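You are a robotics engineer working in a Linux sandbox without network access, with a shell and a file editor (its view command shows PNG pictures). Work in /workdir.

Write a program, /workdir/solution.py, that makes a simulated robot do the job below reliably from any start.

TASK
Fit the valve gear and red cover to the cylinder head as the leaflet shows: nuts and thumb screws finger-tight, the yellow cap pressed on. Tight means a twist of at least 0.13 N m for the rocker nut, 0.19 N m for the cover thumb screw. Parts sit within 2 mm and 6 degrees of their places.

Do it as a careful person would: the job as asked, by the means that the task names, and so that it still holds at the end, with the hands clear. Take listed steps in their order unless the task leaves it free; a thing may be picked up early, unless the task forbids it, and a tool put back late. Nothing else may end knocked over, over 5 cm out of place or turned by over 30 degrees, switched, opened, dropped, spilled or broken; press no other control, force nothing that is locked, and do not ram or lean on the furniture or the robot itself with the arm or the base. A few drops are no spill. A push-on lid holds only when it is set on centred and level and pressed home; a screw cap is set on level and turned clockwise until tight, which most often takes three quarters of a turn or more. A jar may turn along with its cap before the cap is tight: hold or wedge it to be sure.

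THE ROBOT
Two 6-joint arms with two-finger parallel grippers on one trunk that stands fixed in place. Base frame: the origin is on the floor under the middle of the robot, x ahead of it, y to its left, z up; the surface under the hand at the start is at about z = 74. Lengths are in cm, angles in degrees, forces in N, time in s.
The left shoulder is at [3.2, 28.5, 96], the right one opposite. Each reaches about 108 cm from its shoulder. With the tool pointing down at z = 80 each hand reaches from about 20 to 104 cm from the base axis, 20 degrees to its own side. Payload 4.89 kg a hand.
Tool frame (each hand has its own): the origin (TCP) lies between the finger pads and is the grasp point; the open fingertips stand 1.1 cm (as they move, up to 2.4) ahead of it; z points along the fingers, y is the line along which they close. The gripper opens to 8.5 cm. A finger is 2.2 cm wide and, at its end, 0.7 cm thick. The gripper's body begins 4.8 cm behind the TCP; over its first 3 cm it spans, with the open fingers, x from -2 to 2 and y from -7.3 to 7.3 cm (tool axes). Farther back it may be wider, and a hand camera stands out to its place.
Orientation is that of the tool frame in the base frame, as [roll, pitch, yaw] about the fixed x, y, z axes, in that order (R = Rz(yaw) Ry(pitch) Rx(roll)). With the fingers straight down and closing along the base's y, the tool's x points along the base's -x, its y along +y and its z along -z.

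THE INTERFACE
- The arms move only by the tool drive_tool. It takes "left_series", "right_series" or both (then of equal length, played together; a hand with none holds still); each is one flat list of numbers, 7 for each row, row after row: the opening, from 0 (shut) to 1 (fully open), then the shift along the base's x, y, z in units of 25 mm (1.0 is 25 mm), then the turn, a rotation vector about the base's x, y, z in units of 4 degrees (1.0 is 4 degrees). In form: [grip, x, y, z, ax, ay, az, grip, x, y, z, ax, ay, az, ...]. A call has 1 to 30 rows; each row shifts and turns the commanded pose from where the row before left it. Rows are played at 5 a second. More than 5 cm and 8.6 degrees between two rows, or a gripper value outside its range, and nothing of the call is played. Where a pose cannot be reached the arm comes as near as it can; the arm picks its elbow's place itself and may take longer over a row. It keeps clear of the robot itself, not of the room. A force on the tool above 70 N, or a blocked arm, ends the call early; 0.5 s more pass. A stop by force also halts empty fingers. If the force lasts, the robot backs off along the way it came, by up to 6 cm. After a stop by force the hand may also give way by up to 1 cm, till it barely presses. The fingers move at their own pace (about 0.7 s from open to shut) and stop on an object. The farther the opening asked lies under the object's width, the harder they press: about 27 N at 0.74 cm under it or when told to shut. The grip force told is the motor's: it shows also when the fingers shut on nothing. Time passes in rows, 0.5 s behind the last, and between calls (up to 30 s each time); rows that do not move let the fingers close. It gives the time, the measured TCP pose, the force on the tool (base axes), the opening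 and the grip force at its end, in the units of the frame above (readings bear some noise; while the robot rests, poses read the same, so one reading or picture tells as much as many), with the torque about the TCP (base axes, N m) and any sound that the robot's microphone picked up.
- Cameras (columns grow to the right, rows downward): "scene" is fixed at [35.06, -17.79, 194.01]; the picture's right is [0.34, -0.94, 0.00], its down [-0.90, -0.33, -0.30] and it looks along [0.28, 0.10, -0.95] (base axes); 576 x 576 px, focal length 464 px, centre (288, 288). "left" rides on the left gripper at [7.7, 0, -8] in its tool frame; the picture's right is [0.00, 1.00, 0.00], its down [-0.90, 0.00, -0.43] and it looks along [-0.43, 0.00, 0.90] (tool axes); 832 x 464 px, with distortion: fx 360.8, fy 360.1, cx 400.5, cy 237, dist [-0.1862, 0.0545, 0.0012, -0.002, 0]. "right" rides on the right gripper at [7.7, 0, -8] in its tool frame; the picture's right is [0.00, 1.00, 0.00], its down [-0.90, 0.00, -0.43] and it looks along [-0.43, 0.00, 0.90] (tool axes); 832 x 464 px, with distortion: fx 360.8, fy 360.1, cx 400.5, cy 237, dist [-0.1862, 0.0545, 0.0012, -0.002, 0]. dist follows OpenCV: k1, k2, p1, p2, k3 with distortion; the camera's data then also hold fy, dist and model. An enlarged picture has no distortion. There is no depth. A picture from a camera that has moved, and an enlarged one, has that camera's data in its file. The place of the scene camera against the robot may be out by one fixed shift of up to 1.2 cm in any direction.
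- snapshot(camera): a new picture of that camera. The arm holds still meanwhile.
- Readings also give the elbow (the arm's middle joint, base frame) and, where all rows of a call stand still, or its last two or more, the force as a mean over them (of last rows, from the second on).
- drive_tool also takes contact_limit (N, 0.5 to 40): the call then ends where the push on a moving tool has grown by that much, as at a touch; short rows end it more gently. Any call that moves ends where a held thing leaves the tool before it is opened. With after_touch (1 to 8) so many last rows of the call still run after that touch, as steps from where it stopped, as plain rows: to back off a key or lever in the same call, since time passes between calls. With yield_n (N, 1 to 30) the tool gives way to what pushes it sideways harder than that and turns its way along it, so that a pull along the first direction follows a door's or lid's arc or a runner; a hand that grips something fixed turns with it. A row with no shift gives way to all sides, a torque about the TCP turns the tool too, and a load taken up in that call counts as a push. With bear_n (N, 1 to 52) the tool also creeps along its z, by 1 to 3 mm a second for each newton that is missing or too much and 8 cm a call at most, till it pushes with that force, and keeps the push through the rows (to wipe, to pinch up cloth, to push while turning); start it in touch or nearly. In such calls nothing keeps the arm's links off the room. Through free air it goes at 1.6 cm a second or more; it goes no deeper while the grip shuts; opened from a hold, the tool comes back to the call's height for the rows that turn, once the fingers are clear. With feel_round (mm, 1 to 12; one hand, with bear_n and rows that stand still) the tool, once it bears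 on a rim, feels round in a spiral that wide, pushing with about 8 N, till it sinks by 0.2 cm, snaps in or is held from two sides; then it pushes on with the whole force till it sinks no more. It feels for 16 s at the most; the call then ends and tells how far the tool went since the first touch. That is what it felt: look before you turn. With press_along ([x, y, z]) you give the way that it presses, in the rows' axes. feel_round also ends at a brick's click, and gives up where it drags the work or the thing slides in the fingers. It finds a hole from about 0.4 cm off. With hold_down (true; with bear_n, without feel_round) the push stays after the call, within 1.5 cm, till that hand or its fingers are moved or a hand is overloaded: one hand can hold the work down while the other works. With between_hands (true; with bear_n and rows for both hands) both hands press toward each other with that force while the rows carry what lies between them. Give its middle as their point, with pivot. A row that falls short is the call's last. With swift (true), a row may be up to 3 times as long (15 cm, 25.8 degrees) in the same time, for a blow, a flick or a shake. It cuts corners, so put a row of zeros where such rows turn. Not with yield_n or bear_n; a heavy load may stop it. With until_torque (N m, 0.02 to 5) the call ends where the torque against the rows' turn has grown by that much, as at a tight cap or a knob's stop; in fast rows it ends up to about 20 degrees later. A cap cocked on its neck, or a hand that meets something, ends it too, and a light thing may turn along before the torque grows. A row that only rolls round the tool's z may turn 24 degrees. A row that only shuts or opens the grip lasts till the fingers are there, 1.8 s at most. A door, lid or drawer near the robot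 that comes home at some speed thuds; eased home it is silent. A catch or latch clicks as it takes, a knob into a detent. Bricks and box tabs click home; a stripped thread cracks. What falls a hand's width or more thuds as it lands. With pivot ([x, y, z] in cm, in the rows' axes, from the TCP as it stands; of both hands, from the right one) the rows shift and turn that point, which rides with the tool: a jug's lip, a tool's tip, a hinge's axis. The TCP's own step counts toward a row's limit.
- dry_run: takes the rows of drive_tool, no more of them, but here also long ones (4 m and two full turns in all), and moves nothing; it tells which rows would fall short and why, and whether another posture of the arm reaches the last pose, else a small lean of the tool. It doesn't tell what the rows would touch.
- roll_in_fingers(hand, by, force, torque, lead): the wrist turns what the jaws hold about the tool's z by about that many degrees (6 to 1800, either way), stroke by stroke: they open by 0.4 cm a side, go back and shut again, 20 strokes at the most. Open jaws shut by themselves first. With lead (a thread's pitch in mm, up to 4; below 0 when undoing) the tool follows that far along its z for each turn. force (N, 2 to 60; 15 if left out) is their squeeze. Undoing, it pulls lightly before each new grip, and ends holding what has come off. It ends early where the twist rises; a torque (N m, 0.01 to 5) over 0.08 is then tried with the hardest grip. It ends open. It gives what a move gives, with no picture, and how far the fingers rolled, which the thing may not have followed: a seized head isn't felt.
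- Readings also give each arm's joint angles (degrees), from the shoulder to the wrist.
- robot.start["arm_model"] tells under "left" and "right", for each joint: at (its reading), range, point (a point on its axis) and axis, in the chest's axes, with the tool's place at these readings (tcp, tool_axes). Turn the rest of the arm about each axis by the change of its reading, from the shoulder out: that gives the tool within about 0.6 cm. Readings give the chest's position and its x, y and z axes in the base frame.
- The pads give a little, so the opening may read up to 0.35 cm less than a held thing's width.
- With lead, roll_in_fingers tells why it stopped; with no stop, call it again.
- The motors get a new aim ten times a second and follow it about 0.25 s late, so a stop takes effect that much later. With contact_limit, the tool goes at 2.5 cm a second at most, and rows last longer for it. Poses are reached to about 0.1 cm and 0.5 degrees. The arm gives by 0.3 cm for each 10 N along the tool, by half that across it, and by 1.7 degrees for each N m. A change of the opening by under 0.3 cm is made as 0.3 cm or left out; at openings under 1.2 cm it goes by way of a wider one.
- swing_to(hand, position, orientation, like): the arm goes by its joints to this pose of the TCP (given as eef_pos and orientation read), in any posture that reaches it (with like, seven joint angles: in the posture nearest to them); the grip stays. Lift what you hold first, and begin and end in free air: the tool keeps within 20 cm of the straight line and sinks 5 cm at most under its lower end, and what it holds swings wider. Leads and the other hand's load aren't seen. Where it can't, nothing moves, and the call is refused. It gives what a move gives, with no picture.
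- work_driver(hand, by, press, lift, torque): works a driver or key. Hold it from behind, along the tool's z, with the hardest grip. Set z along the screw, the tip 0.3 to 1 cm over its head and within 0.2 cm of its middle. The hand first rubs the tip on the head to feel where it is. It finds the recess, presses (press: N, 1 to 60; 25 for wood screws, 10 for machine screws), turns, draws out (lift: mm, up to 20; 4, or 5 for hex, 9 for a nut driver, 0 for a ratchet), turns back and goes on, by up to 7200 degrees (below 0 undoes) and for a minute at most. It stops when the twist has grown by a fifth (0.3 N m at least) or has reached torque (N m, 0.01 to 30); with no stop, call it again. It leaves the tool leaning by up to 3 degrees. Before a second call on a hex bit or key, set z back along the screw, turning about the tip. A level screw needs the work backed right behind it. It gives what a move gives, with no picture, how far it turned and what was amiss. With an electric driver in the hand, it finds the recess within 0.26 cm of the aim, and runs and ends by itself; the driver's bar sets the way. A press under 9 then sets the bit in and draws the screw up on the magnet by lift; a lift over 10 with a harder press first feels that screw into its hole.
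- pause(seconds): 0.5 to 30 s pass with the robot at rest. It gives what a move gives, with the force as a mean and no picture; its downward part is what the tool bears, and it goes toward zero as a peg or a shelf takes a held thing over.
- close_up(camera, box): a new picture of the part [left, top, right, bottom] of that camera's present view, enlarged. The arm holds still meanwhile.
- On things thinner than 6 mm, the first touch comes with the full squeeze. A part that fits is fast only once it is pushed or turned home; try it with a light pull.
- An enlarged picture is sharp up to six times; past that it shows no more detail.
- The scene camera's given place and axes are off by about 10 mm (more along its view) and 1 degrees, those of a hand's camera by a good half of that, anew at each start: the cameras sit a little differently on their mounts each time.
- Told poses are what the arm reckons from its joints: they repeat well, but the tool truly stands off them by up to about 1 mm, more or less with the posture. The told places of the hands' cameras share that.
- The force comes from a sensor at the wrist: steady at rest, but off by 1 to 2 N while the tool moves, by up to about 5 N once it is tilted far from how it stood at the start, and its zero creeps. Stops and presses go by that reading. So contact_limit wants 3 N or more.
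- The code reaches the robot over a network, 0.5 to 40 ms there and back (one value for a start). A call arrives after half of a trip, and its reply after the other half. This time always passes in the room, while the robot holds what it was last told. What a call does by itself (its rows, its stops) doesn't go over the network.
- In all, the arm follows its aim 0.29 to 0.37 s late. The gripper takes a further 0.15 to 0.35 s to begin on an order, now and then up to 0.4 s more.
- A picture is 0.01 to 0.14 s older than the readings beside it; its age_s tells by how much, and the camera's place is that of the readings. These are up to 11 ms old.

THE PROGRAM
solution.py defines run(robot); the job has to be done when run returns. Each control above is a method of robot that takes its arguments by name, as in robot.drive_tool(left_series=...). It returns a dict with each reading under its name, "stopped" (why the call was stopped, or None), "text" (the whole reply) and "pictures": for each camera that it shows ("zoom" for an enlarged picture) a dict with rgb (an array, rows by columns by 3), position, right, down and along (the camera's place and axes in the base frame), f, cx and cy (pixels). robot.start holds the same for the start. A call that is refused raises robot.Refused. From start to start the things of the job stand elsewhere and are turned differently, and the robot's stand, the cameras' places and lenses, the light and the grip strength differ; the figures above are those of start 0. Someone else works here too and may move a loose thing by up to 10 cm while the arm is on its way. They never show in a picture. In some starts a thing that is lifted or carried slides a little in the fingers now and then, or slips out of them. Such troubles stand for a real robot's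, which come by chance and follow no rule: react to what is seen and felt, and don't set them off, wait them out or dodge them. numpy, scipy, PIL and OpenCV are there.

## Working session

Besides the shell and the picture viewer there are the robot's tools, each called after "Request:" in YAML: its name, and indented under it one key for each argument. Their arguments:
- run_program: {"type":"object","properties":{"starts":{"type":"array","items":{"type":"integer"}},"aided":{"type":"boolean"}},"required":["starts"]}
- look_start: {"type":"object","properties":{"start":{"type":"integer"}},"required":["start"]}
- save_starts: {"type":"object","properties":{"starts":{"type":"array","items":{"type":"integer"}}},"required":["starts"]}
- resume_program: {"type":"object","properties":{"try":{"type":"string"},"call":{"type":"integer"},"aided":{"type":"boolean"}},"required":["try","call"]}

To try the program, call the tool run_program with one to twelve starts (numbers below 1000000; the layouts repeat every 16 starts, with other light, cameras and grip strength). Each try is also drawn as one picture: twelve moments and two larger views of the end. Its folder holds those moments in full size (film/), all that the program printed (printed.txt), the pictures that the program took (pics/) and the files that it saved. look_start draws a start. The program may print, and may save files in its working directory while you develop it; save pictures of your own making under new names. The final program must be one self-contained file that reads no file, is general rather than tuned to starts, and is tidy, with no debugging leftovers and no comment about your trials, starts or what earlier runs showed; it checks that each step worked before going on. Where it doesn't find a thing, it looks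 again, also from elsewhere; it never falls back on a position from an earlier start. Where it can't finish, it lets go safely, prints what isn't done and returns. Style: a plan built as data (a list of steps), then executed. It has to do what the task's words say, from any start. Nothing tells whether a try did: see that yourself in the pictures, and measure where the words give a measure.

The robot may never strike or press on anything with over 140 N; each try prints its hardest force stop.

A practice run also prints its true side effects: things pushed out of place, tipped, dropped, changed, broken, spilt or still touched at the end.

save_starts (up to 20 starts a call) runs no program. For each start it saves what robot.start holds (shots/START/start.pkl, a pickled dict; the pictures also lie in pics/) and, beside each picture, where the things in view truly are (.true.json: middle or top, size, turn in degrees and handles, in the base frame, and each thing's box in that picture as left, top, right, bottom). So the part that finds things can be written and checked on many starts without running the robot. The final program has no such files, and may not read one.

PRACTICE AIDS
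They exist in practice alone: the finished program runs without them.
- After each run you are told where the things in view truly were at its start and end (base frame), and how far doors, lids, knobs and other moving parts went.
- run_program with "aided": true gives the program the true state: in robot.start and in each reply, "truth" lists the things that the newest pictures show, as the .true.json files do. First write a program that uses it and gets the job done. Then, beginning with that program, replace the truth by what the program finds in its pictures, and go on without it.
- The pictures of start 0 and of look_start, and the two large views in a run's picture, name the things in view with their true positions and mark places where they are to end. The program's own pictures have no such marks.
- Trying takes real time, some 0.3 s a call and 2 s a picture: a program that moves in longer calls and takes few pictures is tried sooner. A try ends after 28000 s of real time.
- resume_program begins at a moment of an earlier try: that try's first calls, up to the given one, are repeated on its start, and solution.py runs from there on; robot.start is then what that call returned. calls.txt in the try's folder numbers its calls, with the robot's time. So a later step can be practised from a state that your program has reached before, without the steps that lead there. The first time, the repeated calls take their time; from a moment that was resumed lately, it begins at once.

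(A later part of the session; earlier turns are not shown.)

```bash
cd /workdir; cat src/10_geometry.py src/20_shapes.py
```

```text
"""Fit the valve gear, the red cover and the yellow cap to the cylinder head.

Everything is found by matching edge models to the pictures of the hand cameras, which are first
calibrated on the head itself. Lengths are in cm, angles in degrees, forces in N, twists in N m.
"""
from contextlib import suppress
from copy import copy
from dataclasses import dataclass, replace
from functools import cache, cached_property, lru_cache
from itertools import product, takewhile
from typing import Callable

import cv2
import numpy as np
from scipy.ndimage import gaussian_filter
from scipy.optimize import least_squares
from scipy.spatial import ConvexHull
from scipy.spatial.transform import Rotation

TABLE = 74.0
X, Y, Z = np.eye(3)


class Trouble(Exception):
    """Something did not work out; the text says what."""


class Moved(Trouble):
    """A thing is not quite where it should be, but it is known where it is."""


# ---------------------------------------------------------------- geometry

def turn(vector):
    """The rotation matrix for a rotation vector in degrees."""
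    return Rotation.from_rotvec(np.array(vector, float), degrees=True).as_matrix()


def turn_vector(matrix):
    return Rotation.from_matrix(matrix).as_rotvec(degrees=True)


def unit(vector):
    return vector / np.linalg.norm(vector)


def angle_between(a, b):
    return np.degrees(np.arctan2(np.linalg.norm(np.cross(a, b)), a @ b))


def turn_onto(a, b):
    """The shortest rotation that takes direction a to direction b."""
    return turn(unit(np.cross(a, b) + 1e-12) * angle_between(a, b))


def wrap(angle, period=360):
    return (angle + period / 2) % period - period / 2


def grid(*axes):
    return np.stack(np.meshgrid(*axes, indexing="ij"), -1).reshape(-1, len(axes))


def span(low, high, step):
    """Evenly spaced values from low to high, at most step apart."""
    return np.linspace(low, high, int(np.ceil((high - low) / step - 1e-6)) + 1)


BALL = np.array([unit(p) for p in grid(*[(-1, 0, 1)] * 3) if p.any()])       # directions all round


class Pose:
    """A frame with origin p and axes R; @ composes frames and carries points."""

    def __init__(self, p=(0, 0, 0), R=np.eye(3)):
        self.p, self.R = np.array(p, float), R

    def __matmul__(self, other):
        if isinstance(other, Pose):
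            return Pose(self @ other.p, self.R @ other.R)
        return np.asarray(other) @ self.R.T + self.p

    def inverse(self):
        return Pose(-self.p @ self.R, self.R.T)

    def shifted(self, shift):
        return Pose(self.p + shift, self.R)

    def raised(self, height):
        return self.shifted(height * Z)

    def turned(self, matrix, about):
        return Pose(about + matrix @ (self.p - about), matrix @ self.R)

    @property
    def axis(self):
        return self.R[:, 2]

    @property
    def yaw(self):
        return np.degrees(np.arctan2(-self.R[0, 1], self.R[1, 1]))


def pointing_down(yaw, tilt=0):
    """Tool axes; yaw 0 has the camera on the robot's side, tilt swings the fingers toward it."""
    return turn(yaw * Z) @ turn(tilt * Y) @ np.diag([-1.0, 1, -1])


# ---------------------------------------------------------------- what the things look like
# An edge sample is a row of: point, tangent, the normals of the two faces that meet there (it
# shows if either faces the camera), and for the rim of a round body its radius and bearing.

MAT, GREY, WARM, RED, DARK, OTHER = 1, 2, 4, 8, 16, 32       # tints; warm are brass, wood and yellow


def edge_rows(points, tangents, face, wall):
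    """Samples of a level edge on a top (face 1) or bottom (-1), with an outer wall or without."""
    faces = np.tile(face * Z, (len(points), 1))
    walls = np.cross(tangents, Z) if wall else faces
    return np.c_[points, tangents, faces, walls, np.zeros((len(points), 2))]


def circle(radius, z, at=(0, 0), face=1, wall=False, arc=(0, 360), count=20):
    angles = np.radians(arc[0] + (arc[1] - arc[0]) * (np.arange(count) + 0.5) / count)
    outward = np.c_[np.cos(angles), np.sin(angles), np.zeros(count)]
    return edge_rows([*at, z] + radius * outward, np.cross(Z, outward), face, wall)


def shoulder(radius, z, count):
    """A top edge that is so rounded that it shows only as an outline, on the far side."""
    rows = circle(radius, z, wall=True, count=count)
    rows[:, 6:12] = np.tile(0.3 * Z - rows[:, 9:12], 2)
    return rows


def line(a, b, face=1, wall=False, count=10):
    a, b = np.array(a, float), np.array(b, float)
    points = a + (b - a) * (np.arange(count)[:, None] + 0.5) / count
    return edge_rows(points, np.tile(unit(b - a), (count, 1)), face, wall)


def polygon(corners, z, face=1, wall=False, spacing=0.25):
    return np.vstack([line([*a, z], [*b, z], face, wall, round(np.hypot(*np.subtract(b, a)) / spacing))
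                      for a, b in zip(corners, np.roll(corners, -1, 0))])


def rectangle(x, y):
    return [(x, -y), (x, y), (-x, y), (-x, -y)]


def hexagon(flat):
    return [(turn((30 + 60 * k) * Z) @ X)[:2] * flat / np.cos(np.pi / 6) for k in range(6)]


def round_rim(radius, heights, bearings=(0, 180), at=(0, 0)):
    """The outline of an upright round body: both sides of a barrel, or a ball's end."""
    return np.array([[*at, z, *Z, *X, *-X, radius, np.radians(bearing)] for z in heights for bearing in bearings])


def rib(at, heights, face, wall):
    """An upright edge between two faces."""
    return np.array([[*at, z, *Z, *face, *wall, 0, 0] for z in heights])


def rocker_outline(z, face):
    return np.vstack(
        [circle(0.73, z, (x, 0), face, True, (bearing - 80, bearing + 80), 10) for x, bearing in ((3.6, 0), (-2.4, 180))]
        + [line(*[(x, y * side, z) for x, y in ends[::side]], face, True, count) for side in (-1, 1)
           for ends, count in ((((3.6, 0.73), (1.0, 0.95)), 10), (((-1.0, 0.9), (-2.4, 0.73)), 6))])


def rocker_flank(side):
    """What shows on one side of a rocker: the hub, and the lip that guides it on the valve."""
    return np.vstack(
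        [rib((x, y * side), span(low, high, 0.09), side * Y, side * Y) for x, y, low, high in (
            (-0.56, 0.95, 0.4, 1.0), (0.6, 0.93, 0.4, 1.0), (3.17, 0.68, 0.05, 0.23), (4.0, 0.68, 0.05, 0.23))]
        + [line(*[(x, 0.68 * side, 0) for x in (4.0, 3.17)[::side]], -1, True, 6),
           circle(1.1, 0.3, face=-1, wall=True, arc=(90 * side - 30, 90 * side + 30), count=5)])


def box(x, y, z):
    return grid(x, y, z).astype(float)


def drum(radius, z, at=(0, 0), sides=8):
    return np.array([(*at, height) + radius * outward for height in z for outward in around(0, 360 // sides)])


def around(first, step):
    """Level directions at even steps."""
    return tuple(turn(bearing * Z) @ X for bearing in range(first, first + 360, step))


ASLANT = tuple(unit(level + side * Z) for level in around(0, 30) for side in (-1, 1))


@dataclass(eq=False)
class Pinch:
    """A place where the fingers can hold a shape."""
    height: float                       # on the shape's z axis
    width: float
    drop: float                         # how far the fingertips may reach below it
    closings: tuple = around(0, 15)     # the lines along which they may close
    past: float = np.inf                # how far they may reach past it
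    skew: float = 0.0                   # by how much they turn the shape as they close
    offset: float = 0.0                 # along the shape's x axis

    @property
    def point(self):
        return self.height * Z + self.offset * X

    @property
    def opening(self):
        """How wide the fingers stand on their way to it."""
        return round(self.width + 0.9 + 0.055 * abs(self.skew), 1)


@dataclass(eq=False)
class Shape:
    name: str
    edges: np.ndarray
    solids: list                        # the corner points of convex pieces
    tints: dict                         # tint -> points that show it; it is sought by the first
    mark: float = 0.0                   # the height of the point that it is sought and turned by
    rests: tuple = (0,)                 # the tilts of its z axis with which it lies, the usual one first
    leans: tuple = ()                   # those with which it may lie propped up
    pivots: tuple = (Y,)                # the axes about which it tips over
    symmetry: float = 360               # the turn about z after which it looks the same; 0 if round
    swing: float = 180                  # how far it may stand turned from the robot's heading
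    fair: float = 0.8                   # how well its edges match when it is seen as usual
    tinge: float = 0.0                  # how much of its first tint shows at least, however it lies
    pinches: tuple = ()

    @property
    def radius(self):
        return np.linalg.norm(self.edges[:, :3] - self.mark * Z, axis=1).max()

    @cached_property
    def planes(self):
        return [np.unique(ConvexHull(solid).equations.round(4), axis=0) for solid in self.solids]

    def lying(self, tilt):
        """The ways in which it lies on the table with this tilt, but for its place and its yaw."""
        pivots = self.pivots if tilt % 180 else self.pivots[:1]
        return [Thing(self, Pose(R=turn(tilt * pivot))).grounded() for pivot in pivots]


@dataclass(eq=False)
class Thing:
    shape: Shape
    pose: Pose
    score: float = 0.0
    seat: Pose = None                   # its place on the head, once it is fitted
    strayed: int = 0                    # how often it has turned out to lie a little elsewhere

    @property
    def point(self):
        return self.pose @ (self.shape.mark * Z)

    @property
    def corners(self):
        return self.pose @ np.vstack(self.shape.solids)

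    @property
    def skin(self):
        """Points all over the boxes round its pieces."""
        return self.pose @ skin([np.c_[solid.min(0), solid.max(0)] for solid in self.shape.solids], 1.0)

    @property
    def solids(self):
        """The corners of each convex piece, and the normals and offsets of its faces."""
        for corners, planes in zip(self.shape.solids, self.shape.planes):
            normals = planes[:, :3] @ self.pose.R.T
            yield self.pose @ corners, normals, planes[:, 3] - normals @ self.pose.p

    @property
    def middle(self):
        return (self.corners.min(0) + self.corners.max(0)) / 2

    @property
    def tilt(self):
        return angle_between(self.pose.axis, Z)

    @property
    def rest(self):
        """The nearest tilt with which it could lie by itself."""
        return min(self.shape.rests, key=lambda rest: abs(rest - self.tilt))

    @property
    def usual(self):
        """Whether it lies in its usual way."""
        return abs(self.tilt - self.shape.rests[0]) < 5

    @property
    def propped(self):
        return np.abs(self.corners - self.toppled().corners).max() > 0.35

    def moved(self, pose):
        return replace(self, pose=pose)

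    def grounded(self, floor=TABLE):
        return self.moved(self.pose.raised(floor - self.corners[:, 2].min()))

    def toppled(self):
        """The thing as it lies once it has dropped into its nearest rest."""
        tipping = turn((self.rest - self.tilt) * unit(np.cross(Z, self.pose.axis) + 1e-12))
        return self.moved(self.pose.turned(tipping, self.point)).grounded()


STATIONS = (-7.2, -2.4, 2.4, 7.2)       # along the head, whose frame lies in the middle of its deck
BOSSES = (-9.6, 9.6)
HOLE_X, STUD_X, VALVE_X = -2.8, -0.4, 3.2
DECK, STUD_TOP, BOSS_TOP = 5.8, 5.84, 1.21

HEAD = Shape(
    "cylinder head",
    edges=np.vstack(
        [rows for y in STATIONS for rows in (
            circle(0.635, 0, (HOLE_X, y)), circle(0.428, -0.19, (HOLE_X, y), count=14),
            circle(0.34, STUD_TOP, (STUD_X, y), count=14),
            circle(1.255, 2.165, (VALVE_X, y), count=32), circle(0.313, 2.67, (VALVE_X, y), count=10))]
        + [rows for y in BOSSES for rows in (
            circle(0.805, BOSS_TOP, (0, y)), circle(0.683, BOSS_TOP, (0, y)), circle(0.307, 0.81, (0, y), count=10))]
        + [polygon(rectangle(6.4, 12), 0, spacing=0.55)]),
    solids=[box((-6.5, 6.5), (-12.1, 12.1), (-DECK, 0)), box((-6, 6), (-13.4, 13.4), (-DECK, -0.3)),
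            box((-7, -6), (-10.2, 10.2), (-3.6, -2.2)), box((-4.5, 4.5), (-15.3, 15.3), (-DECK, -4.6))]
    + [solid for y in STATIONS for solid in (
        drum(0.4, (0, STUD_TOP), (STUD_X, y)), drum(0.95, (0, 2.5), (STUD_X, y)), drum(1.3, (0, 2.7), (VALVE_X, y)))]
    + [drum(0.8, (0, BOSS_TOP), (0, y)) for y in BOSSES],
    tints={GREY: grid((-6, -3, 0, 3, 6), span(-11.5, 11.5, 3), [0])}, swing=45)

LEAFLET = Shape(
    "leaflet",
    edges=np.vstack([line((0, -21, 0.2), (0, 21, 0.2), count=60)]
                    + [line((0, y, 0.2), (9, y, 15.8), count=20) for y in (-21, 21)]),
    solids=[np.vstack([box((-0.2, 30), (-21, 21), [0]), box([15], (-21, 21), [26.4])])],
    tints={GREY: grid([0.35], span(-20, 20, 2), [0.8]), MAT: grid([-1.5], span(-20, 20, 2), [0])}, swing=45)

BLOCK_HOLES = (-10, -6, -2, 2, 6, 10)
BLOCK = Shape(
    "pushrod block",
    edges=np.vstack([polygon(rectangle(2.8, 12.15), 3.14, spacing=0.6)]
                    + [circle(0.47, 3.14, (0, y), count=6) for y in BLOCK_HOLES]),
    solids=[box((-2.8, 2.8), (-12.15, 12.15), (0, 3.14))],
    tints={WARM: grid((-2, 2), span(-11, 11, 2), [3.14])}, mark=3.14, symmetry=180)

PUSHROD = Shape(
    "pushrod",
    edges=np.vstack([round_rim(0.4, span(0.5, 6.7, 0.25)), round_rim(0.4, [6.8], span(15, 165, 15)),
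                     round_rim(0.4, [0.4], span(195, 345, 15))]),
    solids=[drum(0.4, (1.8 * k, 1.8 * k + 1.8)) for k in range(4)],
    tints={GREY: grid([0], [0], span(0.5, 6.7, 0.5))},
    mark=6.2, rests=(90,), leans=range(80, 20, -10), symmetry=0, fair=0.72,
    pinches=(*(Pinch(height, 0.8, 0.9) for height in (6.2, 3.6, 1.0)), Pinch(3.6, 7.2, 0.3, (Z, -Z)),
             *(Pinch(height, 0.8, 0.3, ASLANT, skew=60) for height in (6.2, 1.0))))
ROD_TIP = replace(PUSHROD, edges=np.vstack([round_rim(0.4, span(0.5, 1.5, 0.25)), round_rim(0.4, [0.4], span(187, 353, 10))]))

ROCKER = Shape(
    "rocker",
    edges=np.vstack(
        [circle(1.1, 1.5, wall=True, count=28), circle(0.435, 1.5, count=28), circle(0.35, 1.28, (-2.4, 0), count=10),
         rocker_outline(1.07, 1), rocker_outline(0.3, -1), rocker_flank(1), rocker_flank(-1), circle(0.435, 0.3, face=-1),
         circle(0.73, 0, (-2.4, 0), -1, True), circle(0.55, 0, (-2.4, 0), -1, count=14),
         round_rim(0.73, (0.05, 0.2), at=(-2.4, 0))]),
    solids=[drum(1.12, (0.3, 1.5), sides=12), np.vstack([drum(0.75, (0, 1.2), (x, 0)) for x in (-2.4, 3.6)])],
    tints={GREY: grid((-1.6, 1.6, 2.4, 3.2), (-0.3, 0.3), [1.07]), WARM: circle(0.12, 1.3, (-2.4, 0), count=4)[:, :3]},
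    mark=0.85, rests=(0, 90, 180), pivots=(X, -X), fair=0.75,
    pinches=(*(Pinch(0.85, 2.4, 0.6, around(90 + skew, 180), skew=skew) for skew in (0, 25, -25, 50, -50)),
             Pinch(0.7, 7.5, 0.5, (X, -X), offset=0.6), Pinch(0.85, 1.3, 0.6, (Z, -Z))))

COLLAR = Shape(
    "collar",
    edges=np.vstack([round_rim(1.0, (0.25, 0.5, 0.75))] + [rows for face in (1, -1) for rows in (
        circle(1.0, 0.5 + 0.41 * face, face=face, wall=True, count=28),
        circle(0.56, 0.5 + 0.5 * face, face=face), circle(0.45, 0.5 + 0.37 * face, face=face))]),
    solids=[drum(1.0, (0, 1.0), sides=12)],
    tints={WARM: circle(0.76, 0.95, count=12)[:, :3]},
    mark=0.6, rests=(0, 90), symmetry=0, tinge=0.6,
    pinches=(Pinch(0.6, 2.0, 0.38), Pinch(0.5, 1.0, 0.6, (Z, -Z)), Pinch(0.5, 2.15, 0.6, ASLANT)))

NUT = Shape(
    "nut",
    edges=np.vstack([rib(corner, span(0.2, 1.2, 0.25), turn(60 * k * Z) @ X, turn(60 * (k + 1) * Z) @ X)
                     for k, corner in enumerate(hexagon(0.85))] + [rows for face in (1, -1) for rows in (
        polygon(hexagon(0.85), 0.7 + 0.6 * face, face, wall=True), polygon(hexagon(0.767), 0.7 + 0.7 * face, face))]
        + [circle(0.427, 1.4, count=36), circle(0.55, 0, face=-1, count=24), circle(0.427, 0.12, face=-1, count=12)]),
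    solids=[np.array([[*corner, z] for corner in hexagon(0.85) for z in (0, 1.4)])],
    tints={GREY | RED: circle(0.62, 1.4, count=12)[:, :3]},         # it mirrors the cover
    mark=0.8, rests=(0, 90, 180), symmetry=60, fair=0.72,
    pinches=(*(Pinch(0.8, 1.7, 0.55, around(skew, 60), skew=skew) for skew in (0, 15, -15)),
             Pinch(0.7, 1.9, 0.55, around(30, 60)), Pinch(0.7, 1.4, 0.55, (Z, -Z)), Pinch(0.7, 2.2, 0.55, ASLANT)))

COVER = Shape(
    "cover",
    edges=np.vstack(
        [circle(1.55, 9.8, count=28), circle(1.28, 9.8, count=28), polygon(rectangle(5.68, 11.1), 7.05, spacing=0.9)]
        + [rows for y in BOSSES for rows in (
            circle(0.94, 7.5, (0, y), count=14), circle(0.586, 7.5, (0, y), count=14), circle(0.32, 7.18, (0, y), count=10))]
        + [line((side * x + rim, -8, 7.37), (side * x + rim, 8, 7.37), count=12)
           for side, x, rim in product((-1, 1), (2.8, 3.6, 4.4), (-0.135, 0.135))]),
    solids=[box((-5.8, 5.8), (-11.2, 11.2), (0, 7.4)), drum(1.65, (0, 9.8))],
    tints={RED: grid((-2, 2, -5.1, 5.1), span(-9, 9, 3), [7.3])},
    mark=8.7, symmetry=180, pinches=(Pinch(8.7, 3.3, 1.1),))

SCREW = Shape(
    "thumb screw",
    edges=np.vstack([round_rim(0.24, span(0.2, 1.3, 0.14)), round_rim(0.26, span(1.7, 7.2, 0.42)),
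                     round_rim(1.375, span(8.2, 9.05, 0.12)), circle(1.15, 9.33, wall=True, count=22)]
                    + [circle(radius, z, face=-1, wall=True, count=count)
                       for radius, z, count in ((0.22, 0.17, 14), (0.22, 1.45, 6), (0.78, 7.48, 16), (1.37, 8.05, 22))]),
    solids=[np.vstack([drum(1.38, (8.05, 9.35), sides=12), drum(0.8, [7.5], sides=12)])]
    + [drum(0.25, (1.9 * k, 1.9 * k + 1.9)) for k in range(4)],
    tints={DARK: circle(0.6, 8.7, count=8)[:, :3], MAT: grid([0], (-1, 1), span(-0.5, 5.5, 1))},
    mark=8.7, rests=(81.9, 180), leans=(93, 104, *range(70, 10, -6)), symmetry=0, fair=0.55, tinge=0.15,
    pinches=(Pinch(8.7, 2.7, 1.2), Pinch(5.3, 0.55, 0.7), Pinch(8.42, 1.85, 1.2, (Z, -Z), past=-0.4)))
PAST_TIP = replace(SCREW, edges=round_rim(0.25, span(-1.5, -0.2, 0.15)))

CAP = Shape(
    "cap",
    edges=np.vstack([shoulder(2.23, 1.8, 48), circle(2.25, 0, face=-1, wall=True, count=48), round_rim(2.25, (0.4, 0.9, 1.4))]),
    solids=[drum(2.25, (0, 1.9), sides=12)],
    tints={WARM: circle(1.4, 1.9, count=12)[:, :3]},
    mark=1.1, rests=(0, 90, 180), symmetry=0, tinge=0.6, pinches=(Pinch(1.1, 4.5, 0.75),))


# ---------------------------------------------------------------- the gripper and what is in its way

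def finger_reach(opening):
    """How far the fingertips stand ahead of the TCP."""
    return np.interp(opening, (0, 2.5, 4, 6, 8.5), (2.4, 2.35, 2.2, 1.9, 1.1))


def finger_boxes(opening):
    tip, half = finger_reach(opening), opening / 2
    return [(x, (side * half, side * (half + thick)), (tip - back, tip - front))
            for side in (-1, 1)
            for x, thick, front, back in (((-1.1, 1.1), 0.7, 0, 3.9), ((-1.1, 1.1), 1.4, 0.65, 3.9),
                                          ((-1.45, 1.45), 3.45, 3.7, 7))]


HAND_BOXES = (((-2.3, 2.3), (-7.5, 7.5), (-10, -4.8)), ((-4.2, 4.2), (-4.2, 4.2), (-17, -10)),
              ((-5.9, -3), (-2, 2), (-12.8, -8.1)), ((3, 10.4), (-1.8, 1.8), (-12.2, -7.6)))


def skin(boxes, step):
    """Points all over the faces of some boxes."""
    faces = []
    for limits in boxes:
        axes = [span(*sorted(pair), step) for pair in limits]
        faces += [grid(*axes[:k], axes[k][[0, -1]], *axes[k + 1:]) for k in range(3)]
    return np.unique(np.vstack(faces).round(3), axis=0)


HAND_SKIN = skin(HAND_BOXES, 1.5)


@cache
def gripper_skin(opening):
    return np.vstack([skin(finger_boxes(opening), 0.75), HAND_SKIN])


@cache
def fingers(opening):
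    return Shape("fingers", None, [box(*limits) for limits in finger_boxes(opening)], {})


def entry(eye, rays, normals, offsets):
    """After how many of its lengths each ray from the eye enters a convex solid; infinite if never."""
    slopes = rays @ normals.T + 1e-9
    crossings = -(normals @ eye + offsets) / slopes
    first, last = np.where(slopes < 0, crossings, 0).max(-1), np.where(slopes > 0, crossings, np.inf).min(-1)
    return np.where(first < last, first, np.inf)


class Obstacles:
    """Some things as convex solids."""

    def __init__(self, things):
        self.solids = [solid for thing in things for solid in thing.solids]
        self.low, self.high = (np.reshape([bound(corners, 0) for corners, _, _ in self.solids], (-1, 3))
                               for bound in (np.min, np.max))

    def gaps(self, points, most=3.0):
        """Each point's distance from the nearest solid (below 0 inside), counted up to most."""
        gaps = np.full(len(points), float(most))
        if len(points):
            for k in np.flatnonzero(np.all((self.high + most > points.min(0)) & (self.low - most < points.max(0)), 1)):
                near = np.flatnonzero(points[:, 2] < self.high[k, 2] + most)
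                _, normals, offsets = self.solids[k]
                gaps[near] = np.minimum(gaps[near], (points[near] @ normals.T + offsets).max(1))
        return gaps

    def in_sight(self, point, eye):
        return all(entry(eye, point - eye, normals, offsets) > 1 for _, normals, offsets in self.solids)
```

```bash
cd /workdir; cat src/30_vision.py
```

```text
# ---------------------------------------------------------------- seeing
# Places and directions in a picture are complex numbers, column + i row.

class Photo:
    """The pixels of a picture, and the edges and colours in them."""

    def __init__(self, rgb, grain):
        self.rgb, self.grain = np.asarray(rgb), grain

    def level(self, pixels):
        """The picture shrunk by about so many pixels: the factor, its log colours, its edge directions."""
        return self.shrunk(2 ** (max(0, round(2 * np.log2(pixels))) / 2))

    @lru_cache(maxsize=10)
    def shrunk(self, shrink):
        small = cv2.resize(self.rgb, None, fx=1 / shrink, fy=1 / shrink, interpolation=cv2.INTER_AREA)
        logs = np.log(cv2.GaussianBlur(small.astype(np.float32), (0, 0), 0.7) + 25)
        across, down = (cv2.Scharr(logs, -1, *order, scale=1 / 32) for order in ((1, 0), (0, 1)))
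        xx, yy, xy = (cv2.GaussianBlur(cv2.transform(part, np.full((1, 3), 1 / 3)), (0, 0), 0.8)
                      for part in (across * across, down * down, across * down))
        return shrink, logs, (xx - yy + 2j * xy) / (xx + yy + 0.025 ** 2)

    def chroma(self):
        """Red and blue against green, as logarithms."""
        logs = np.log(cv2.GaussianBlur(self.rgb.astype(np.float32), (0, 0), self.grain) + 5)
        return logs[..., ::2] - logs[..., 1:2]

    @lru_cache(maxsize=24)
    def tints(self, mat):
        """The tint of each pixel, judged against the chroma of the mat."""
        red, blue = (self.chroma() - np.float32(mat)).transpose(2, 0, 1)
        kinds = [(red > 0.6) & (blue > -0.3), red - blue > 0.38, (blue > 0.35) | (red < -0.3), red + 0.5 * blue > 0.1]
        tints = np.select(kinds, [RED, WARM, OTHER, GREY], MAT).astype(np.uint8)
        green = cv2.GaussianBlur(self.rgb[..., 1], (0, 0), self.grain)
        tints[(tints == GREY) & (green < 0.7 * np.median(green))] |= DARK
        tints[(tints <= GREY) & (green > 205)] = GREY | WARM        # glaring steel or brass looks white
        return tints

    def edge_offsets(self, places, normals, reach):
        """How far along each normal the best edge lies within reach pixels, and how clear it is."""
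        shrink, logs, _ = self.level(reach / 5)
        steps = np.arange(-np.ceil(reach / shrink) - 1, np.ceil(reach / shrink) + 1.1, 0.5)
        probes = ((places + 0.5 + 0.5j) / shrink - 0.5 - 0.5j)[:, None] + steps * normals[:, None]
        profile = sum(cv2.remap(logs, strip.real.astype(np.float32), strip.imag.astype(np.float32),
                                cv2.INTER_LINEAR, borderMode=cv2.BORDER_REPLICATE)
                      for strip in (probes + 1j * side * normals[:, None] for side in (-2, 0, 2))) / 3
        slope = np.linalg.norm(np.diff(np.exp(profile / 2), axis=1), axis=2)
        slope, steps = slope[:, 1:] + slope[:, :-1], steps[1:-1]
        before, here, after = slope[:, :-2], slope[:, 1:-1], slope[:, 2:]
        merit = here * ((here >= before) & (here > after)) * np.exp(-(steps[1:-1] * shrink / reach) ** 2)
        best = np.arange(len(places)), merit.argmax(1)
        vertex = 0.25 * (before - after)[best] / np.minimum((before - 2 * here + after)[best], -1e-6)
        return (steps[1:-1][best[1]] + np.clip(vertex, -0.5, 0.5)) * shrink, np.clip(merit[best] / 0.5, 0, 1) ** 2


class View:
    """An undistorted picture from a hand's camera, of the whole bench or close."""

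    def __init__(self, picture, arm, close):
        self.arm, self.close, self.photo = arm, close, Photo(picture["rgb"], max(1, picture["f"] / 800))
        self.f, self.centre = picture["f"], complex(picture["cx"], picture["cy"])
        axes = Rotation.from_matrix(np.c_[picture["right"], picture["down"], picture["along"]])
        self.tool = Pose(arm.pose.p, axes.as_matrix() @ CAMERA.R.T)
        self.depths = np.zeros(np.array(self.photo.rgb.shape[:2]) // 2, np.float32)      # only what is nearer counts
        self.depths[2:-2, 2:-2] = np.inf
        self.hide(Thing(fingers(round(arm.opening, 1)), self.tool), 0.08)

    def hide(self, thing, margin):
        """Leave a thing, and all that is behind it, out of account."""
        rows, columns = self.depths.shape
        for corners, normals, offsets in thing.moved(self.camera.inverse() @ thing.pose).solids:
            if corners[:, 2].max() > 1:
                around = (corners[:, None] + margin * BALL).reshape(-1, 3)
                places = (self.f * around[:, :2] / np.maximum(around[:, 2:], 0.1) + (self.centre.real, self.centre.imag)) / 2
                (left, top), (right, bottom) = np.clip([places.min(0), places.max(0) + 2], 0, (columns, rows)).astype(int)
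                pixels = 2 * (np.arange(left, right) + 1j * np.arange(top, bottom)[:, None]) + 0.5 + 0.5j - self.centre
                rays = np.dstack([pixels.real / self.f, pixels.imag / self.f, np.ones(pixels.shape)])
                patch = self.depths[top:bottom, left:right]
                np.minimum(patch, entry(np.zeros(3), rays, normals, offsets - margin), out=patch)

    def without(self, things, margin=0.25):
        view = copy(self)
        view.depths = self.depths.copy()
        for thing in things:
            view.hide(thing, margin)
        return view

    @property
    def camera(self):
        return self.tool @ self.arm.mount

    def project(self, points):
        """Where points lie in the picture, and whether they show there."""
        x, y, depth = np.moveaxis(self.camera.inverse() @ points, -1, 0)
        places = self.f * (x + 1j * y) / np.maximum(depth, 1) + self.centre
        return places, (depth > 1) & (depth < lookup(self.depths, places / 2))

    def trace(self, edges, axes, origins, camera=None):
        """Places, normals and weights (0 if hidden) of a shape's edges, a row for each origin; and px per cm."""
        camera = (camera or self.camera).inverse()
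        edges = edges.astype(np.float32)
        points, tangents, face, wall = (edges[:, k:k + 3] @ (camera.R @ axes).T.astype(np.float32) for k in (0, 3, 6, 9))
        origins = (camera @ origins).astype(np.float32)
        x, y, depth = (origins[:, k, None] + points[:, k] for k in range(3))
        depth = np.maximum(depth, 1)
        rays = (x + 1j * y) / depth
        along = tangents[:, 0] + 1j * tangents[:, 1] - rays * tangents[:, 2]
        length = np.abs(along) + 1e-9
        normals = along / length * np.exp(1j * (edges[:, 13] - np.pi / 2)).astype(np.complex64)
        scale = np.float32(self.f) / depth
        places = np.float32(self.f) * rays + np.complex64(self.centre) + edges[:, 12] * scale * normals
        facing = np.minimum(*(origins @ normal.T + (points * normal).sum(1) for normal in (face, wall))) < -0.15 * depth
        facing |= edges[:, 12] > 0
        return places, normals, length * (facing & (length > 0.15) & (depth < lookup(self.depths, places / 2))), scale

    def showing(self, thing):
        """How much of a thing's edges can be seen."""
        return self.trace(thing.shape.edges, thing.pose.R, thing.pose.p[None])[2].sum()

    def mat_chroma(self):
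        """The commonest colour on the bench in front of the robot."""
        places, shown = self.project(grid(span(45, 80, 0.5), span(-35, 35, 0.5), [TABLE]))
        counts, *bins = np.histogram2d(*lookup(self.photo.chroma(), places[shown]).T, bins=[np.arange(-0.6, 0.6, 0.01)] * 2)
        peak = np.unravel_index(cv2.GaussianBlur(counts, (0, 0), 3).argmax(), counts.shape)
        return tuple(axis[index] + 0.005 for axis, index in zip(bins, peak))

    def tints(self, points):
        """The tint that shows at each point; 0 where it is hidden."""
        places, shown = self.project(points)
        return lookup(self.photo.tints(self.arm.mat), places) * shown


def lookup(image, places):
    rows = np.clip(places.imag + 0.5, 0, image.shape[0] - 1).astype(np.int32)
    columns = np.clip(places.real + 0.5, 0, image.shape[1] - 1).astype(np.int32)
    return image[rows, columns]


def match(views, shape, turns, spots, blur):
    """How well a shape agrees with the views, for each turn with its mark at each spot.

    Gives the agreement of the edges and that of the worst matched tint, both from 0 to 1.
    The tints count only from afar, and for the shape's usual rest.
    """
    edges = np.zeros((3, len(turns), len(spots)), np.float32)
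    tints = np.zeros((len(shape.tints), 2, len(turns), len(spots)), np.int16)
    for view in views:
        shown = np.any([view.project(spots + 0.6 * shape.radius * side)[1] for side in (0 * X, X, Y, Z, -X, -Y)], 0)
        if not shown.any():
            continue
        depth = np.median((view.camera.inverse() @ spots[shown])[:, 2])
        shrink, _, directions = view.photo.level(blur * view.f / max(depth, 1) / 1.2)
        for chunk, (k, axes) in product(np.array_split(np.flatnonzero(shown), 1 + shown.sum() // 1500), enumerate(turns)):
            origins = spots[chunk] - shape.mark * axes[:, 2]
            places, normals, weights, _ = view.trace(shape.edges, axes, origins)
            found = lookup(directions, (places + 0.5 + 0.5j) / shrink - 0.5 - 0.5j)
            edges[:, k, chunk] += ((found * normals.conj() ** 2).real * weights).sum(1), weights.sum(1), (weights > 0).sum(1)
            usual = abs(angle_between(axes[:, 2], Z) - shape.rests[0]) < 5
            for sums, (tint, probes) in zip(tints, shape.tints.items() if usual and not view.close else ()):
                seen = view.tints(origins[:, None] + probes @ axes.T)
                sums[:, k, chunk] += (seen & tint > 0).sum(1), (seen > 0).sum(1)
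    expected = 0.3 * len(shape.edges) * max(1, 0.8 * sum(view.close for view in views))
    shares = (tints[:, 0] + np.float32(0.1)) / (tints[:, 1] + np.float32(0.1))
    return edges[0] / (edges[1] + 1e-9) * np.minimum(1, edges[2] / expected), shares.min(0)


def refine(views, thing, spread, reaches, frame=np.eye(3), mount_spread=(0,) * 6):
    """Fit a thing to the edges in the views; reaches (cm) are the searches from coarse to fine.

    The spread (3 shifts and 3 turns about its mark, in the axes of the frame) says how far it
    may lie from its present pose. With a mount_spread the camera's mount is fitted too, and kept.
    """
    spread = np.r_[spread, mount_spread]
    free, state = np.flatnonzero(spread), np.zeros(12)

    def placed(values):
        return thing.pose.turned(turn(frame @ values[3:6]), thing.point).shifted(frame @ values[:3])

    def traced(values):
        pose, remount = placed(values), Pose(values[6:9], turn(values[9:]))
        return [[part[0] for part in view.trace(thing.shape.edges, pose.R, pose.p[None], view.camera @ remount)]
                for view in views]

    for reach in reaches:
        here, nudged = traced(state), [traced(state + 0.02 * np.eye(12)[k]) for k in free]
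        slopes, offsets, weights, widths = [], [], [], []
        for index, (view, (places, normals, lengths, scale)) in enumerate(zip(views, here)):
            if not (visible := lengths > 0).any():
                continue
            places, normals, scale = places[visible], normals[visible], scale[visible]
            pixels = max(reach * scale.mean(), 2.0)
            offset, weight = view.photo.edge_offsets(places, normals, pixels)
            moves = np.array([other[index][0][visible] - places for other in nudged]) / 0.02
            slopes.append(((moves * normals.conj()).real / scale).T)
            offsets.append(offset / scale)
            weights.append(weight / (0.025 ** 2 + (0.6 / scale) ** 2) / np.sqrt(len(places)))
            widths.append(pixels / scale)
        if not slopes:
            break
        slopes, offsets, weights, widths = map(np.concatenate, (slopes, offsets, weights, widths))
        change = np.zeros(len(free))
        for share in (1, 0.5, 0.33, 0.33):
            trust = weights / (1 + ((offsets - slopes @ change) / (share * widths)) ** 2) ** 2
            change = np.linalg.solve(slopes.T @ (slopes * trust[:, None]) + np.diag(spread[free] ** -2.0),
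                                     slopes.T @ (trust * offsets) - state[free] / spread[free] ** 2)
        state[free] += change
    views[0].arm.mount @= Pose(state[6:9], turn(state[9:]))
    return thing.moved(placed(state))


def sketch(shape, count):
    """The shape with at most so many edge samples."""
    return replace(shape, edges=shape.edges[np.unique(np.linspace(0, len(shape.edges) - 1, count).astype(int))])


def yaw_step(shape, step):
    """The turn that moves the shape's ends by about one step."""
    return min(15, np.degrees(1.3 * step / shape.radius))


def best_poses(views, shape, turns, spots, step, most):
    """The best few matches among the turns and spots, well apart from each other."""
    edges, tints = match(views, sketch(shape, 90), turns, spots, 0.6 * step)
    scores = edges * (0.3 + 0.7 * tints)
    best, found = scores.max(0), []
    for _ in range(most):
        index = best.argmax()
        axes = turns[scores[:, index].argmax()]
        found.append(Thing(shape, Pose(spots[index] - shape.mark * axes[:, 2], axes), best[index]))
        best[np.linalg.norm(spots - spots[index], axis=1) < 3.5 * step] = -1
    return found


def tint_share(views, tint, points):
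    """The share of the views of each point that show this tint there; nan where there is none."""
    seen = np.array([view.tints(points) for view in views])
    with np.errstate(invalid="ignore"):
        return (seen & tint > 0).sum(0) / (seen > 0).sum(0)


def tinted(views, shape, area, step):
    """Those points of an area of the table over which the views show the first tint of a shape."""
    xs, ys = (span(*ends, step) for ends in area)
    points = grid(xs, ys, [TABLE])
    shares = tint_share(views, next(iter(shape.tints)), points + (shape.lying(shape.rests[0])[0].point[2] - TABLE) * Z)
    return points[gaussian_filter(np.nan_to_num(shares).reshape(len(xs), len(ys)), 1.8).ravel() > 0.27]


def search(views, shape, tilt, points, step, most, obstacles=Obstacles([])):
    """The best few matches for a shape that lies with this tilt, its mark over one of these points of a floor."""
    samples, limit = shape.lying(tilt), min(shape.swing, 180 if tilt % 180 else shape.symmetry / 2)
    turns = [turn(yaw * Z) @ sample.pose.R for sample in samples for yaw in span(-limit, limit, yaw_step(shape, step))]
    spots = points + (samples[0].point[2] - TABLE) * Z
    spots = spots[obstacles.gaps(spots) > 0]
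    return best_poses(views, shape, turns, spots, step, most) if len(spots) else []


def scan(views, thing, step, width, yaws, most, heights=(0,)):
    """The best few matches on a grid round a thing, up to so many steps away in place and in yaw."""
    limit = thing.shape.symmetry / 2 if abs(thing.pose.axis[2]) > 0.99 else 180
    angles = yaw_step(thing.shape, step) * np.arange(-yaws, yaws + 1)
    turns = [turn(angle * Z) @ thing.pose.R for angle in angles if abs(angle) <= limit]
    offsets = step * np.arange(-width, width + 1)
    return best_poses(views, thing.shape, turns, thing.point + grid(offsets, offsets, heights), step, most)


def home_in(views, thing, step, finest, width=3, heights=(0,)):
    """Better a match on ever finer grids around it."""
    while step >= finest:
        thing = scan(views, thing, step, width, 2, 1, heights)[0]
        step, width, heights = step / 2, 3, np.divide(heights, 2)
    return thing


def fit_mount(views, head):
    """Fit the camera's mount and the head's pose to where each view by itself puts the head."""
    arm, marks, sightings = views[0].arm, box((-6, 6), (-12, 12), (0, 3)), []
    for view in views:
        own = home_in([view], head, 0.4, 0.2, 10, (-1.2, 0, 1.2))
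        own = refine([view], own, (1, 1, 1, 2, 2, 2), (0.4, 0.3, 0.2, 0.1))
        if judge([view], own)[0] > 0.4:
            sightings.append((view, view.project(own.pose @ marks)[0]))
    if len(sightings) < 5:
        return False

    def misfit(values):
        arm.mount = CAMERA @ Pose(values[:3], turn(values[3:6]))
        head.pose = Pose(values[6:9], turn(values[9] * Z))
        errors = [(view.project(head.pose @ marks)[0] - places) * 250 / view.f for view, places in sightings]
        return np.r_[np.concatenate(errors).view(float), values[:6]]

    misfit(least_squares(misfit, np.r_[np.zeros(6), head.pose.p, head.pose.yaw], loss="soft_l1").x)
    head.pose = refine(views, head, (1, 1, 1, 0, 0, 2), (0.2, 0.1, 0.06, 0.04, 0.04), mount_spread=(1,) * 6).pose
    return np.median([judge([view], head)[0] for view in views]) > 0.55


def judge(views, thing, blur=0.05):
    """How well a thing's edges and tints agree with the views."""
    return [part[0, 0] for part in match(views, thing.shape, [thing.pose.R], thing.point[None], blur)]
```

```bash
cd /workdir; cat src/40_arm.py; cat dev/t11.py; cat mk.sh
```

```text
# ---------------------------------------------------------------- the arms

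CAMERA = Pose((7.7, 0, -8), turn(-25.5 * Y) @ turn(90 * Z))     # as mounted, in the tool frame
PICTURE = np.array([832, 464])
FULL_OPENING = 8.5


class Arm:
    """One arm with its gripper and its camera."""

    TOOL, WRIST, OFFSET, REACH = 24.2, 10.0, 13.4, 81.3

    def __init__(self, robot, side):
        self.robot, self.side = robot, side
        self.sign = 1 if side == "left" else -1
        chest = Pose(robot.start["chest position"], np.array(robot.start["chest axes"]).T)
        self.shoulder = chest @ robot.start["arm_model"][side]["point"][0]
        self.mount = CAMERA
        self.mat = None                 # the mat's colour in this camera
        self.heard = ""                 # the sounds picked up during its moves
        self.read(robot.start, retake=True)
        self.asked = min(self.opening, FULL_OPENING)
        self.load = None                # what the hand holds, placed in the tool frame
        self.pinch = None               # where it holds that
        self.balked = []                # poses that it would not take, to keep clear of the robot itself
        self.mishaps = []               # poses in which something went wrong; others are tried first

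    @property
    def held(self):
        """The load, placed in the base frame."""
        return self.load.moved(self.pose @ self.load.pose)

    def read(self, reply, retake=False):
        """Note the readings of a reply; retake if the call has chosen its own last pose."""
        turned = Rotation.from_euler("xyz", reply[self.side + "_orientation"], degrees=True)
        self.pose = Pose(reply[self.side + "_eef_pos"], turned.as_matrix())
        self.opening = reply[self.side + "_grip_width"]
        self.stopped = reply["stopped"] or ""
        self.heard += reply["text"].partition("heard:")[2].partition("\n")[0]
        retake = retake or np.linalg.norm(turn_vector(self.pose.R @ self.aim.R.T)) > 0.6
        self.aim = self.pose if retake else Pose(self.pose.p, self.aim.R)

    # ---- kinematics

    def wrist(self, p, axis):
        """The centres of the three wrist joints, from the tool back, for a TCP and a tool axis."""
        last = p - self.TOOL * axis
        x, y, _ = last - self.shoulder
        heading = np.arctan2(y, x) + self.sign * np.arcsin(min(1, self.OFFSET / np.hypot(x, y)))
        across = np.array([-np.sin(heading), np.cos(heading), 0])
        middle = last - self.WRIST * unit(np.cross(axis, across))
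        return last, middle, middle + self.sign * self.OFFSET * across

    def roll(self, pose):
        """The angle of the last joint."""
        last, middle, _ = self.wrist(pose.p, pose.axis)
        x, y, _ = (last - middle) @ pose.R
        return np.degrees(np.arctan2(-y, -x))

    def cocking(self, pose):
        """How far the tool points back across the wrist, from -1 to 1."""
        _, middle, first = self.wrist(pose.p, pose.axis)
        return unit(first - middle) @ pose.axis

    def rolled(self, p, axis, roll):
        """The pose with this TCP, tool axis and angle of the last joint."""
        last, middle, _ = self.wrist(p, axis)
        x = turn(-roll * axis) @ unit(middle - last)
        return Pose(p, np.c_[x, np.cross(axis, x), axis])

    def folded(self, pose, first):
        """Whether the hand comes close to the forearm. The arm would swing into another posture there."""
        reach = first - self.shoulder
        bend = np.sqrt(max(0, self.REACH ** 2 - reach @ reach)) * unit(Z - unit(reach) * unit(reach)[2])
        forearm, offsets = (bend - reach) / 2, pose @ HAND_SKIN - first
        shares = np.clip(offsets @ forearm / (forearm @ forearm), 0, 1)
        return np.linalg.norm(offsets - shares[:, None] * forearm, axis=1).min() < 8

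    def slack(self, pose):
        """How much farther the arm could stretch; below 0 if it cannot or should not take this pose."""
        first = self.wrist(pose.p, pose.axis)[2]
        if abs(self.roll(pose)) > 170 or not -0.92 < self.cocking(pose) < 0.76 or self.folded(pose, first):
            return -1.0
        stretch = np.linalg.norm(first - self.shoulder)
        return min(self.REACH - stretch, stretch - 20)

    def at_ease(self, pose):
        """Whether the wrist is not cocked far back, and the arm does not reach far across the trunk."""
        x, y, _ = self.wrist(pose.p, pose.axis)[2] - self.shoulder
        return self.cocking(pose) < 0.5 and -self.sign * y < 1.3 * x

    def body(self, pose, skin_points):
        """Points all over the gripper and the wrist."""
        return np.vstack([pose @ skin_points] + [joint + 7 * BALL for joint in self.wrist(pose.p, pose.axis)])

    def between(self, a, b, step):
        """Poses along the straight way from a to b that keep the last joint within its range."""
        rolls = np.array([self.roll(a), self.roll(b)])
        swing = np.hypot(rolls[1] - rolls[0], angle_between(a.axis, b.axis))
        swing = max(swing, np.linalg.norm(turn_vector(b.R @ a.R.T)))
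        distance = np.linalg.norm(b.p - a.p)
        count = max(1, int(np.ceil(max(distance / step, (swing + min(swing, 1.5 * distance)) / 7.5))))
        shares = np.arange(1, count + 1) / count
        if swing < 1:
            return [Pose(a.p + share * (b.p - a.p), b.R) for share in shares]
        return [self.rolled(a.p + share * (b.p - a.p), unit(a.axis + share * (b.axis - a.axis)),
                            rolls @ (1 - share, share)) for share in shares]

    # ---- motion

    def drive(self, poses, **options):
        """Go through the poses, one a row. Tells whether the arm got to the end."""
        for first in range(0, len(poses), 30):
            rows, before = [], self.aim if first == 0 else poses[first - 1]
            for pose in poses[first:first + 30]:
                rows += [self.asked / FULL_OPENING, *(pose.p - before.p) / 2.5, *turn_vector(pose.R @ before.R.T) / 4]
                before = pose
            reply = self.robot.drive_tool(**{self.side + "_series": [float(value) for value in rows]}, **options)
            self.aim = before
            self.read(reply, retake=bool(reply["stopped"]) or "bear_n" in options)
            if self.load and (self.opening < 0.55 * self.pinch.width or "left the tool" in self.stopped):
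                dropped, self.load = self.load, None
                raise Trouble(f"the {dropped.shape.name} slipped out of the {self.side} hand")
            if self.stopped:
                return False
        return True

    def move(self, goal, step=4.0, rest=0, **options):
        """Go straight to a pose, step cm a row, and stand still there for some rows."""
        goal = Pose(self.aim.p + np.round(goal.p - self.aim.p, 1), goal.R)
        return self.drive(self.between(self.aim, goal, step) + [goal] * rest, **options)

    def go(self, goal, step=4.0, rest=2, **options):
        """Move through free air."""
        if not self.move(goal, step, rest, **options) or np.linalg.norm(self.pose.p - goal.p) > 1:
            self.balked += [] if self.stopped else [goal]
            raise Trouble(f"the {self.side} arm did not get through ({self.stopped or 'out of reach'})")

    def trim(self, goal):
        """Take out what is left of the hand's distance from a pose."""
        for _ in range(3):
            if np.abs(goal.p - self.pose.p)[:2].max() > 0.06 or np.linalg.norm(turn_vector(goal.R @ self.aim.R.T)) > 0.4:
                self.go(goal, 1.0)

    def feel_down(self, height, step=0.2):
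        """Lower the TCP toward a height; tells whether the hand or its load touched something."""
        return not self.move(self.aim.raised(height - self.aim.p[2]), step, contact_limit=5)

    def bear(self, force, seconds, **options):
        """Press straight down, and ease off again."""
        self.drive([self.aim] * round(5 * seconds), bear_n=force, press_along=[0.0, 0.0, -1.0], **options)
        if not self.stopped:
            self.move(self.aim.raised(0.6 + 0.04 * force), 0.4, rest=3)

    def set_opening(self, opening):
        self.asked = float(np.clip(opening, 0, FULL_OPENING))
        self.drive([self.aim])

    def close_on(self, pinch):
        """Shut the fingers, and open them again if they have not met something of the right width."""
        self.pinch = pinch
        self.set_opening(0)
        found = abs(self.opening - pinch.width) < 0.35
        if not found:
            self.set_opening(max(self.opening + 0.9, pinch.opening))
        return found

    def roll_by(self, angle, **options):
        """Turn what is between the fingers, stroke by stroke. Gives how far they rolled."""
        reply = self.robot.roll_in_fingers(hand=self.side, by=angle, **options)
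        self.read(reply, retake=True)
        self.asked = self.opening
        return reply["fingers rolled"]

    # ---- camera

    def aimed(self, point, distance, axes):
        """The pose with these tool axes from which the camera sees the point, clear of the fingers."""
        sight = (Pose(R=axes) @ self.mount) @ (distance * unit(Z - 0.15 * Y))
        return Pose(point - sight, axes)

    def look(self, point=None, size=None):
        """A picture of so many cm around a point, or of all that the camera sees above the fingers."""
        corners = np.array([90, 0, 710, 346])
        if point is not None:
            x, y, depth = (self.pose @ self.mount).inverse() @ point
            square = (x * x + y * y) / depth ** 2
            centre = 360.5 * np.array([x, y]) / depth * (1 - 0.186 * square + 0.0545 * square ** 2) + (400.5, 237)
            half = PICTURE / 2 * np.clip(360.5 * size / depth / PICTURE[1], 1 / 6, 1)
            centre = np.clip(centre, half, PICTURE - half)
            corners = np.r_[centre - half, centre + half]
        reply = self.robot.close_up(camera=self.side, box=[float(value) for value in corners])
        return View(reply["pictures"]["zoom"], self, close=point is not None)

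    def look_at(self, thing, margin=1.5):
        return self.look(thing.middle, np.linalg.norm(np.ptp(thing.corners, axis=0)) + 2 * margin)


from off import *
from v import fits
def pv(run,n,side,opening=5.4):
    j=json.load(open(f'/workdir/runs/{run}/pics/{n}_zoom.json')); j['rgb']=cv2.imread(f'/workdir/runs/{run}/pics/{n}_zoom.png')[:,:,::-1].copy()
    A=Arm(Fake(4),side); cam=Pose(j['position'],Rotation.from_matrix(np.c_[j['right'],j['down'],j['along']]).as_matrix()); A.pose=cam@CAMERA.inverse(); A.opening=opening; A.mat=(0,0)
    return View(j,A,True)
RS=np.arange(1.55,2.2,.05)
def prof(v,t): return np.array([judge([v],Thing(replace(CAP,edges=circle(r,1.9,count=40)),t.pose),.06)[0] for r in RS])
if __name__=='__main__':
    print(RS)
    for n in (1550,1552,1555):
        v=pv('035_start136',n,'right'); t=Thing(CAP,Pose((*v.arm.pose.p[:2],TABLE)))
        t=settle([v],scan([v],t,.1,12,0,1)[0],.06,1); print(n,t.point,'%.2f'%t.score,prof(v,t))
    for run in ('034_start120','034_start122','034_start123','032_start111','032_start116'):
        F=fits(run); idx=[i for i in F if 'cap' in F[i]]
        for v in run_views(run,idx=idx):
            if v.tag.endswith(':sight'): print(run,v.index,'up  ',prof(v,F[v.index]['cap']))
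#!/bin/bash
cd /workdir; cat src/[0-9]*.py "$@" > solution.py; python -m py_compile solution.py && echo ok
```

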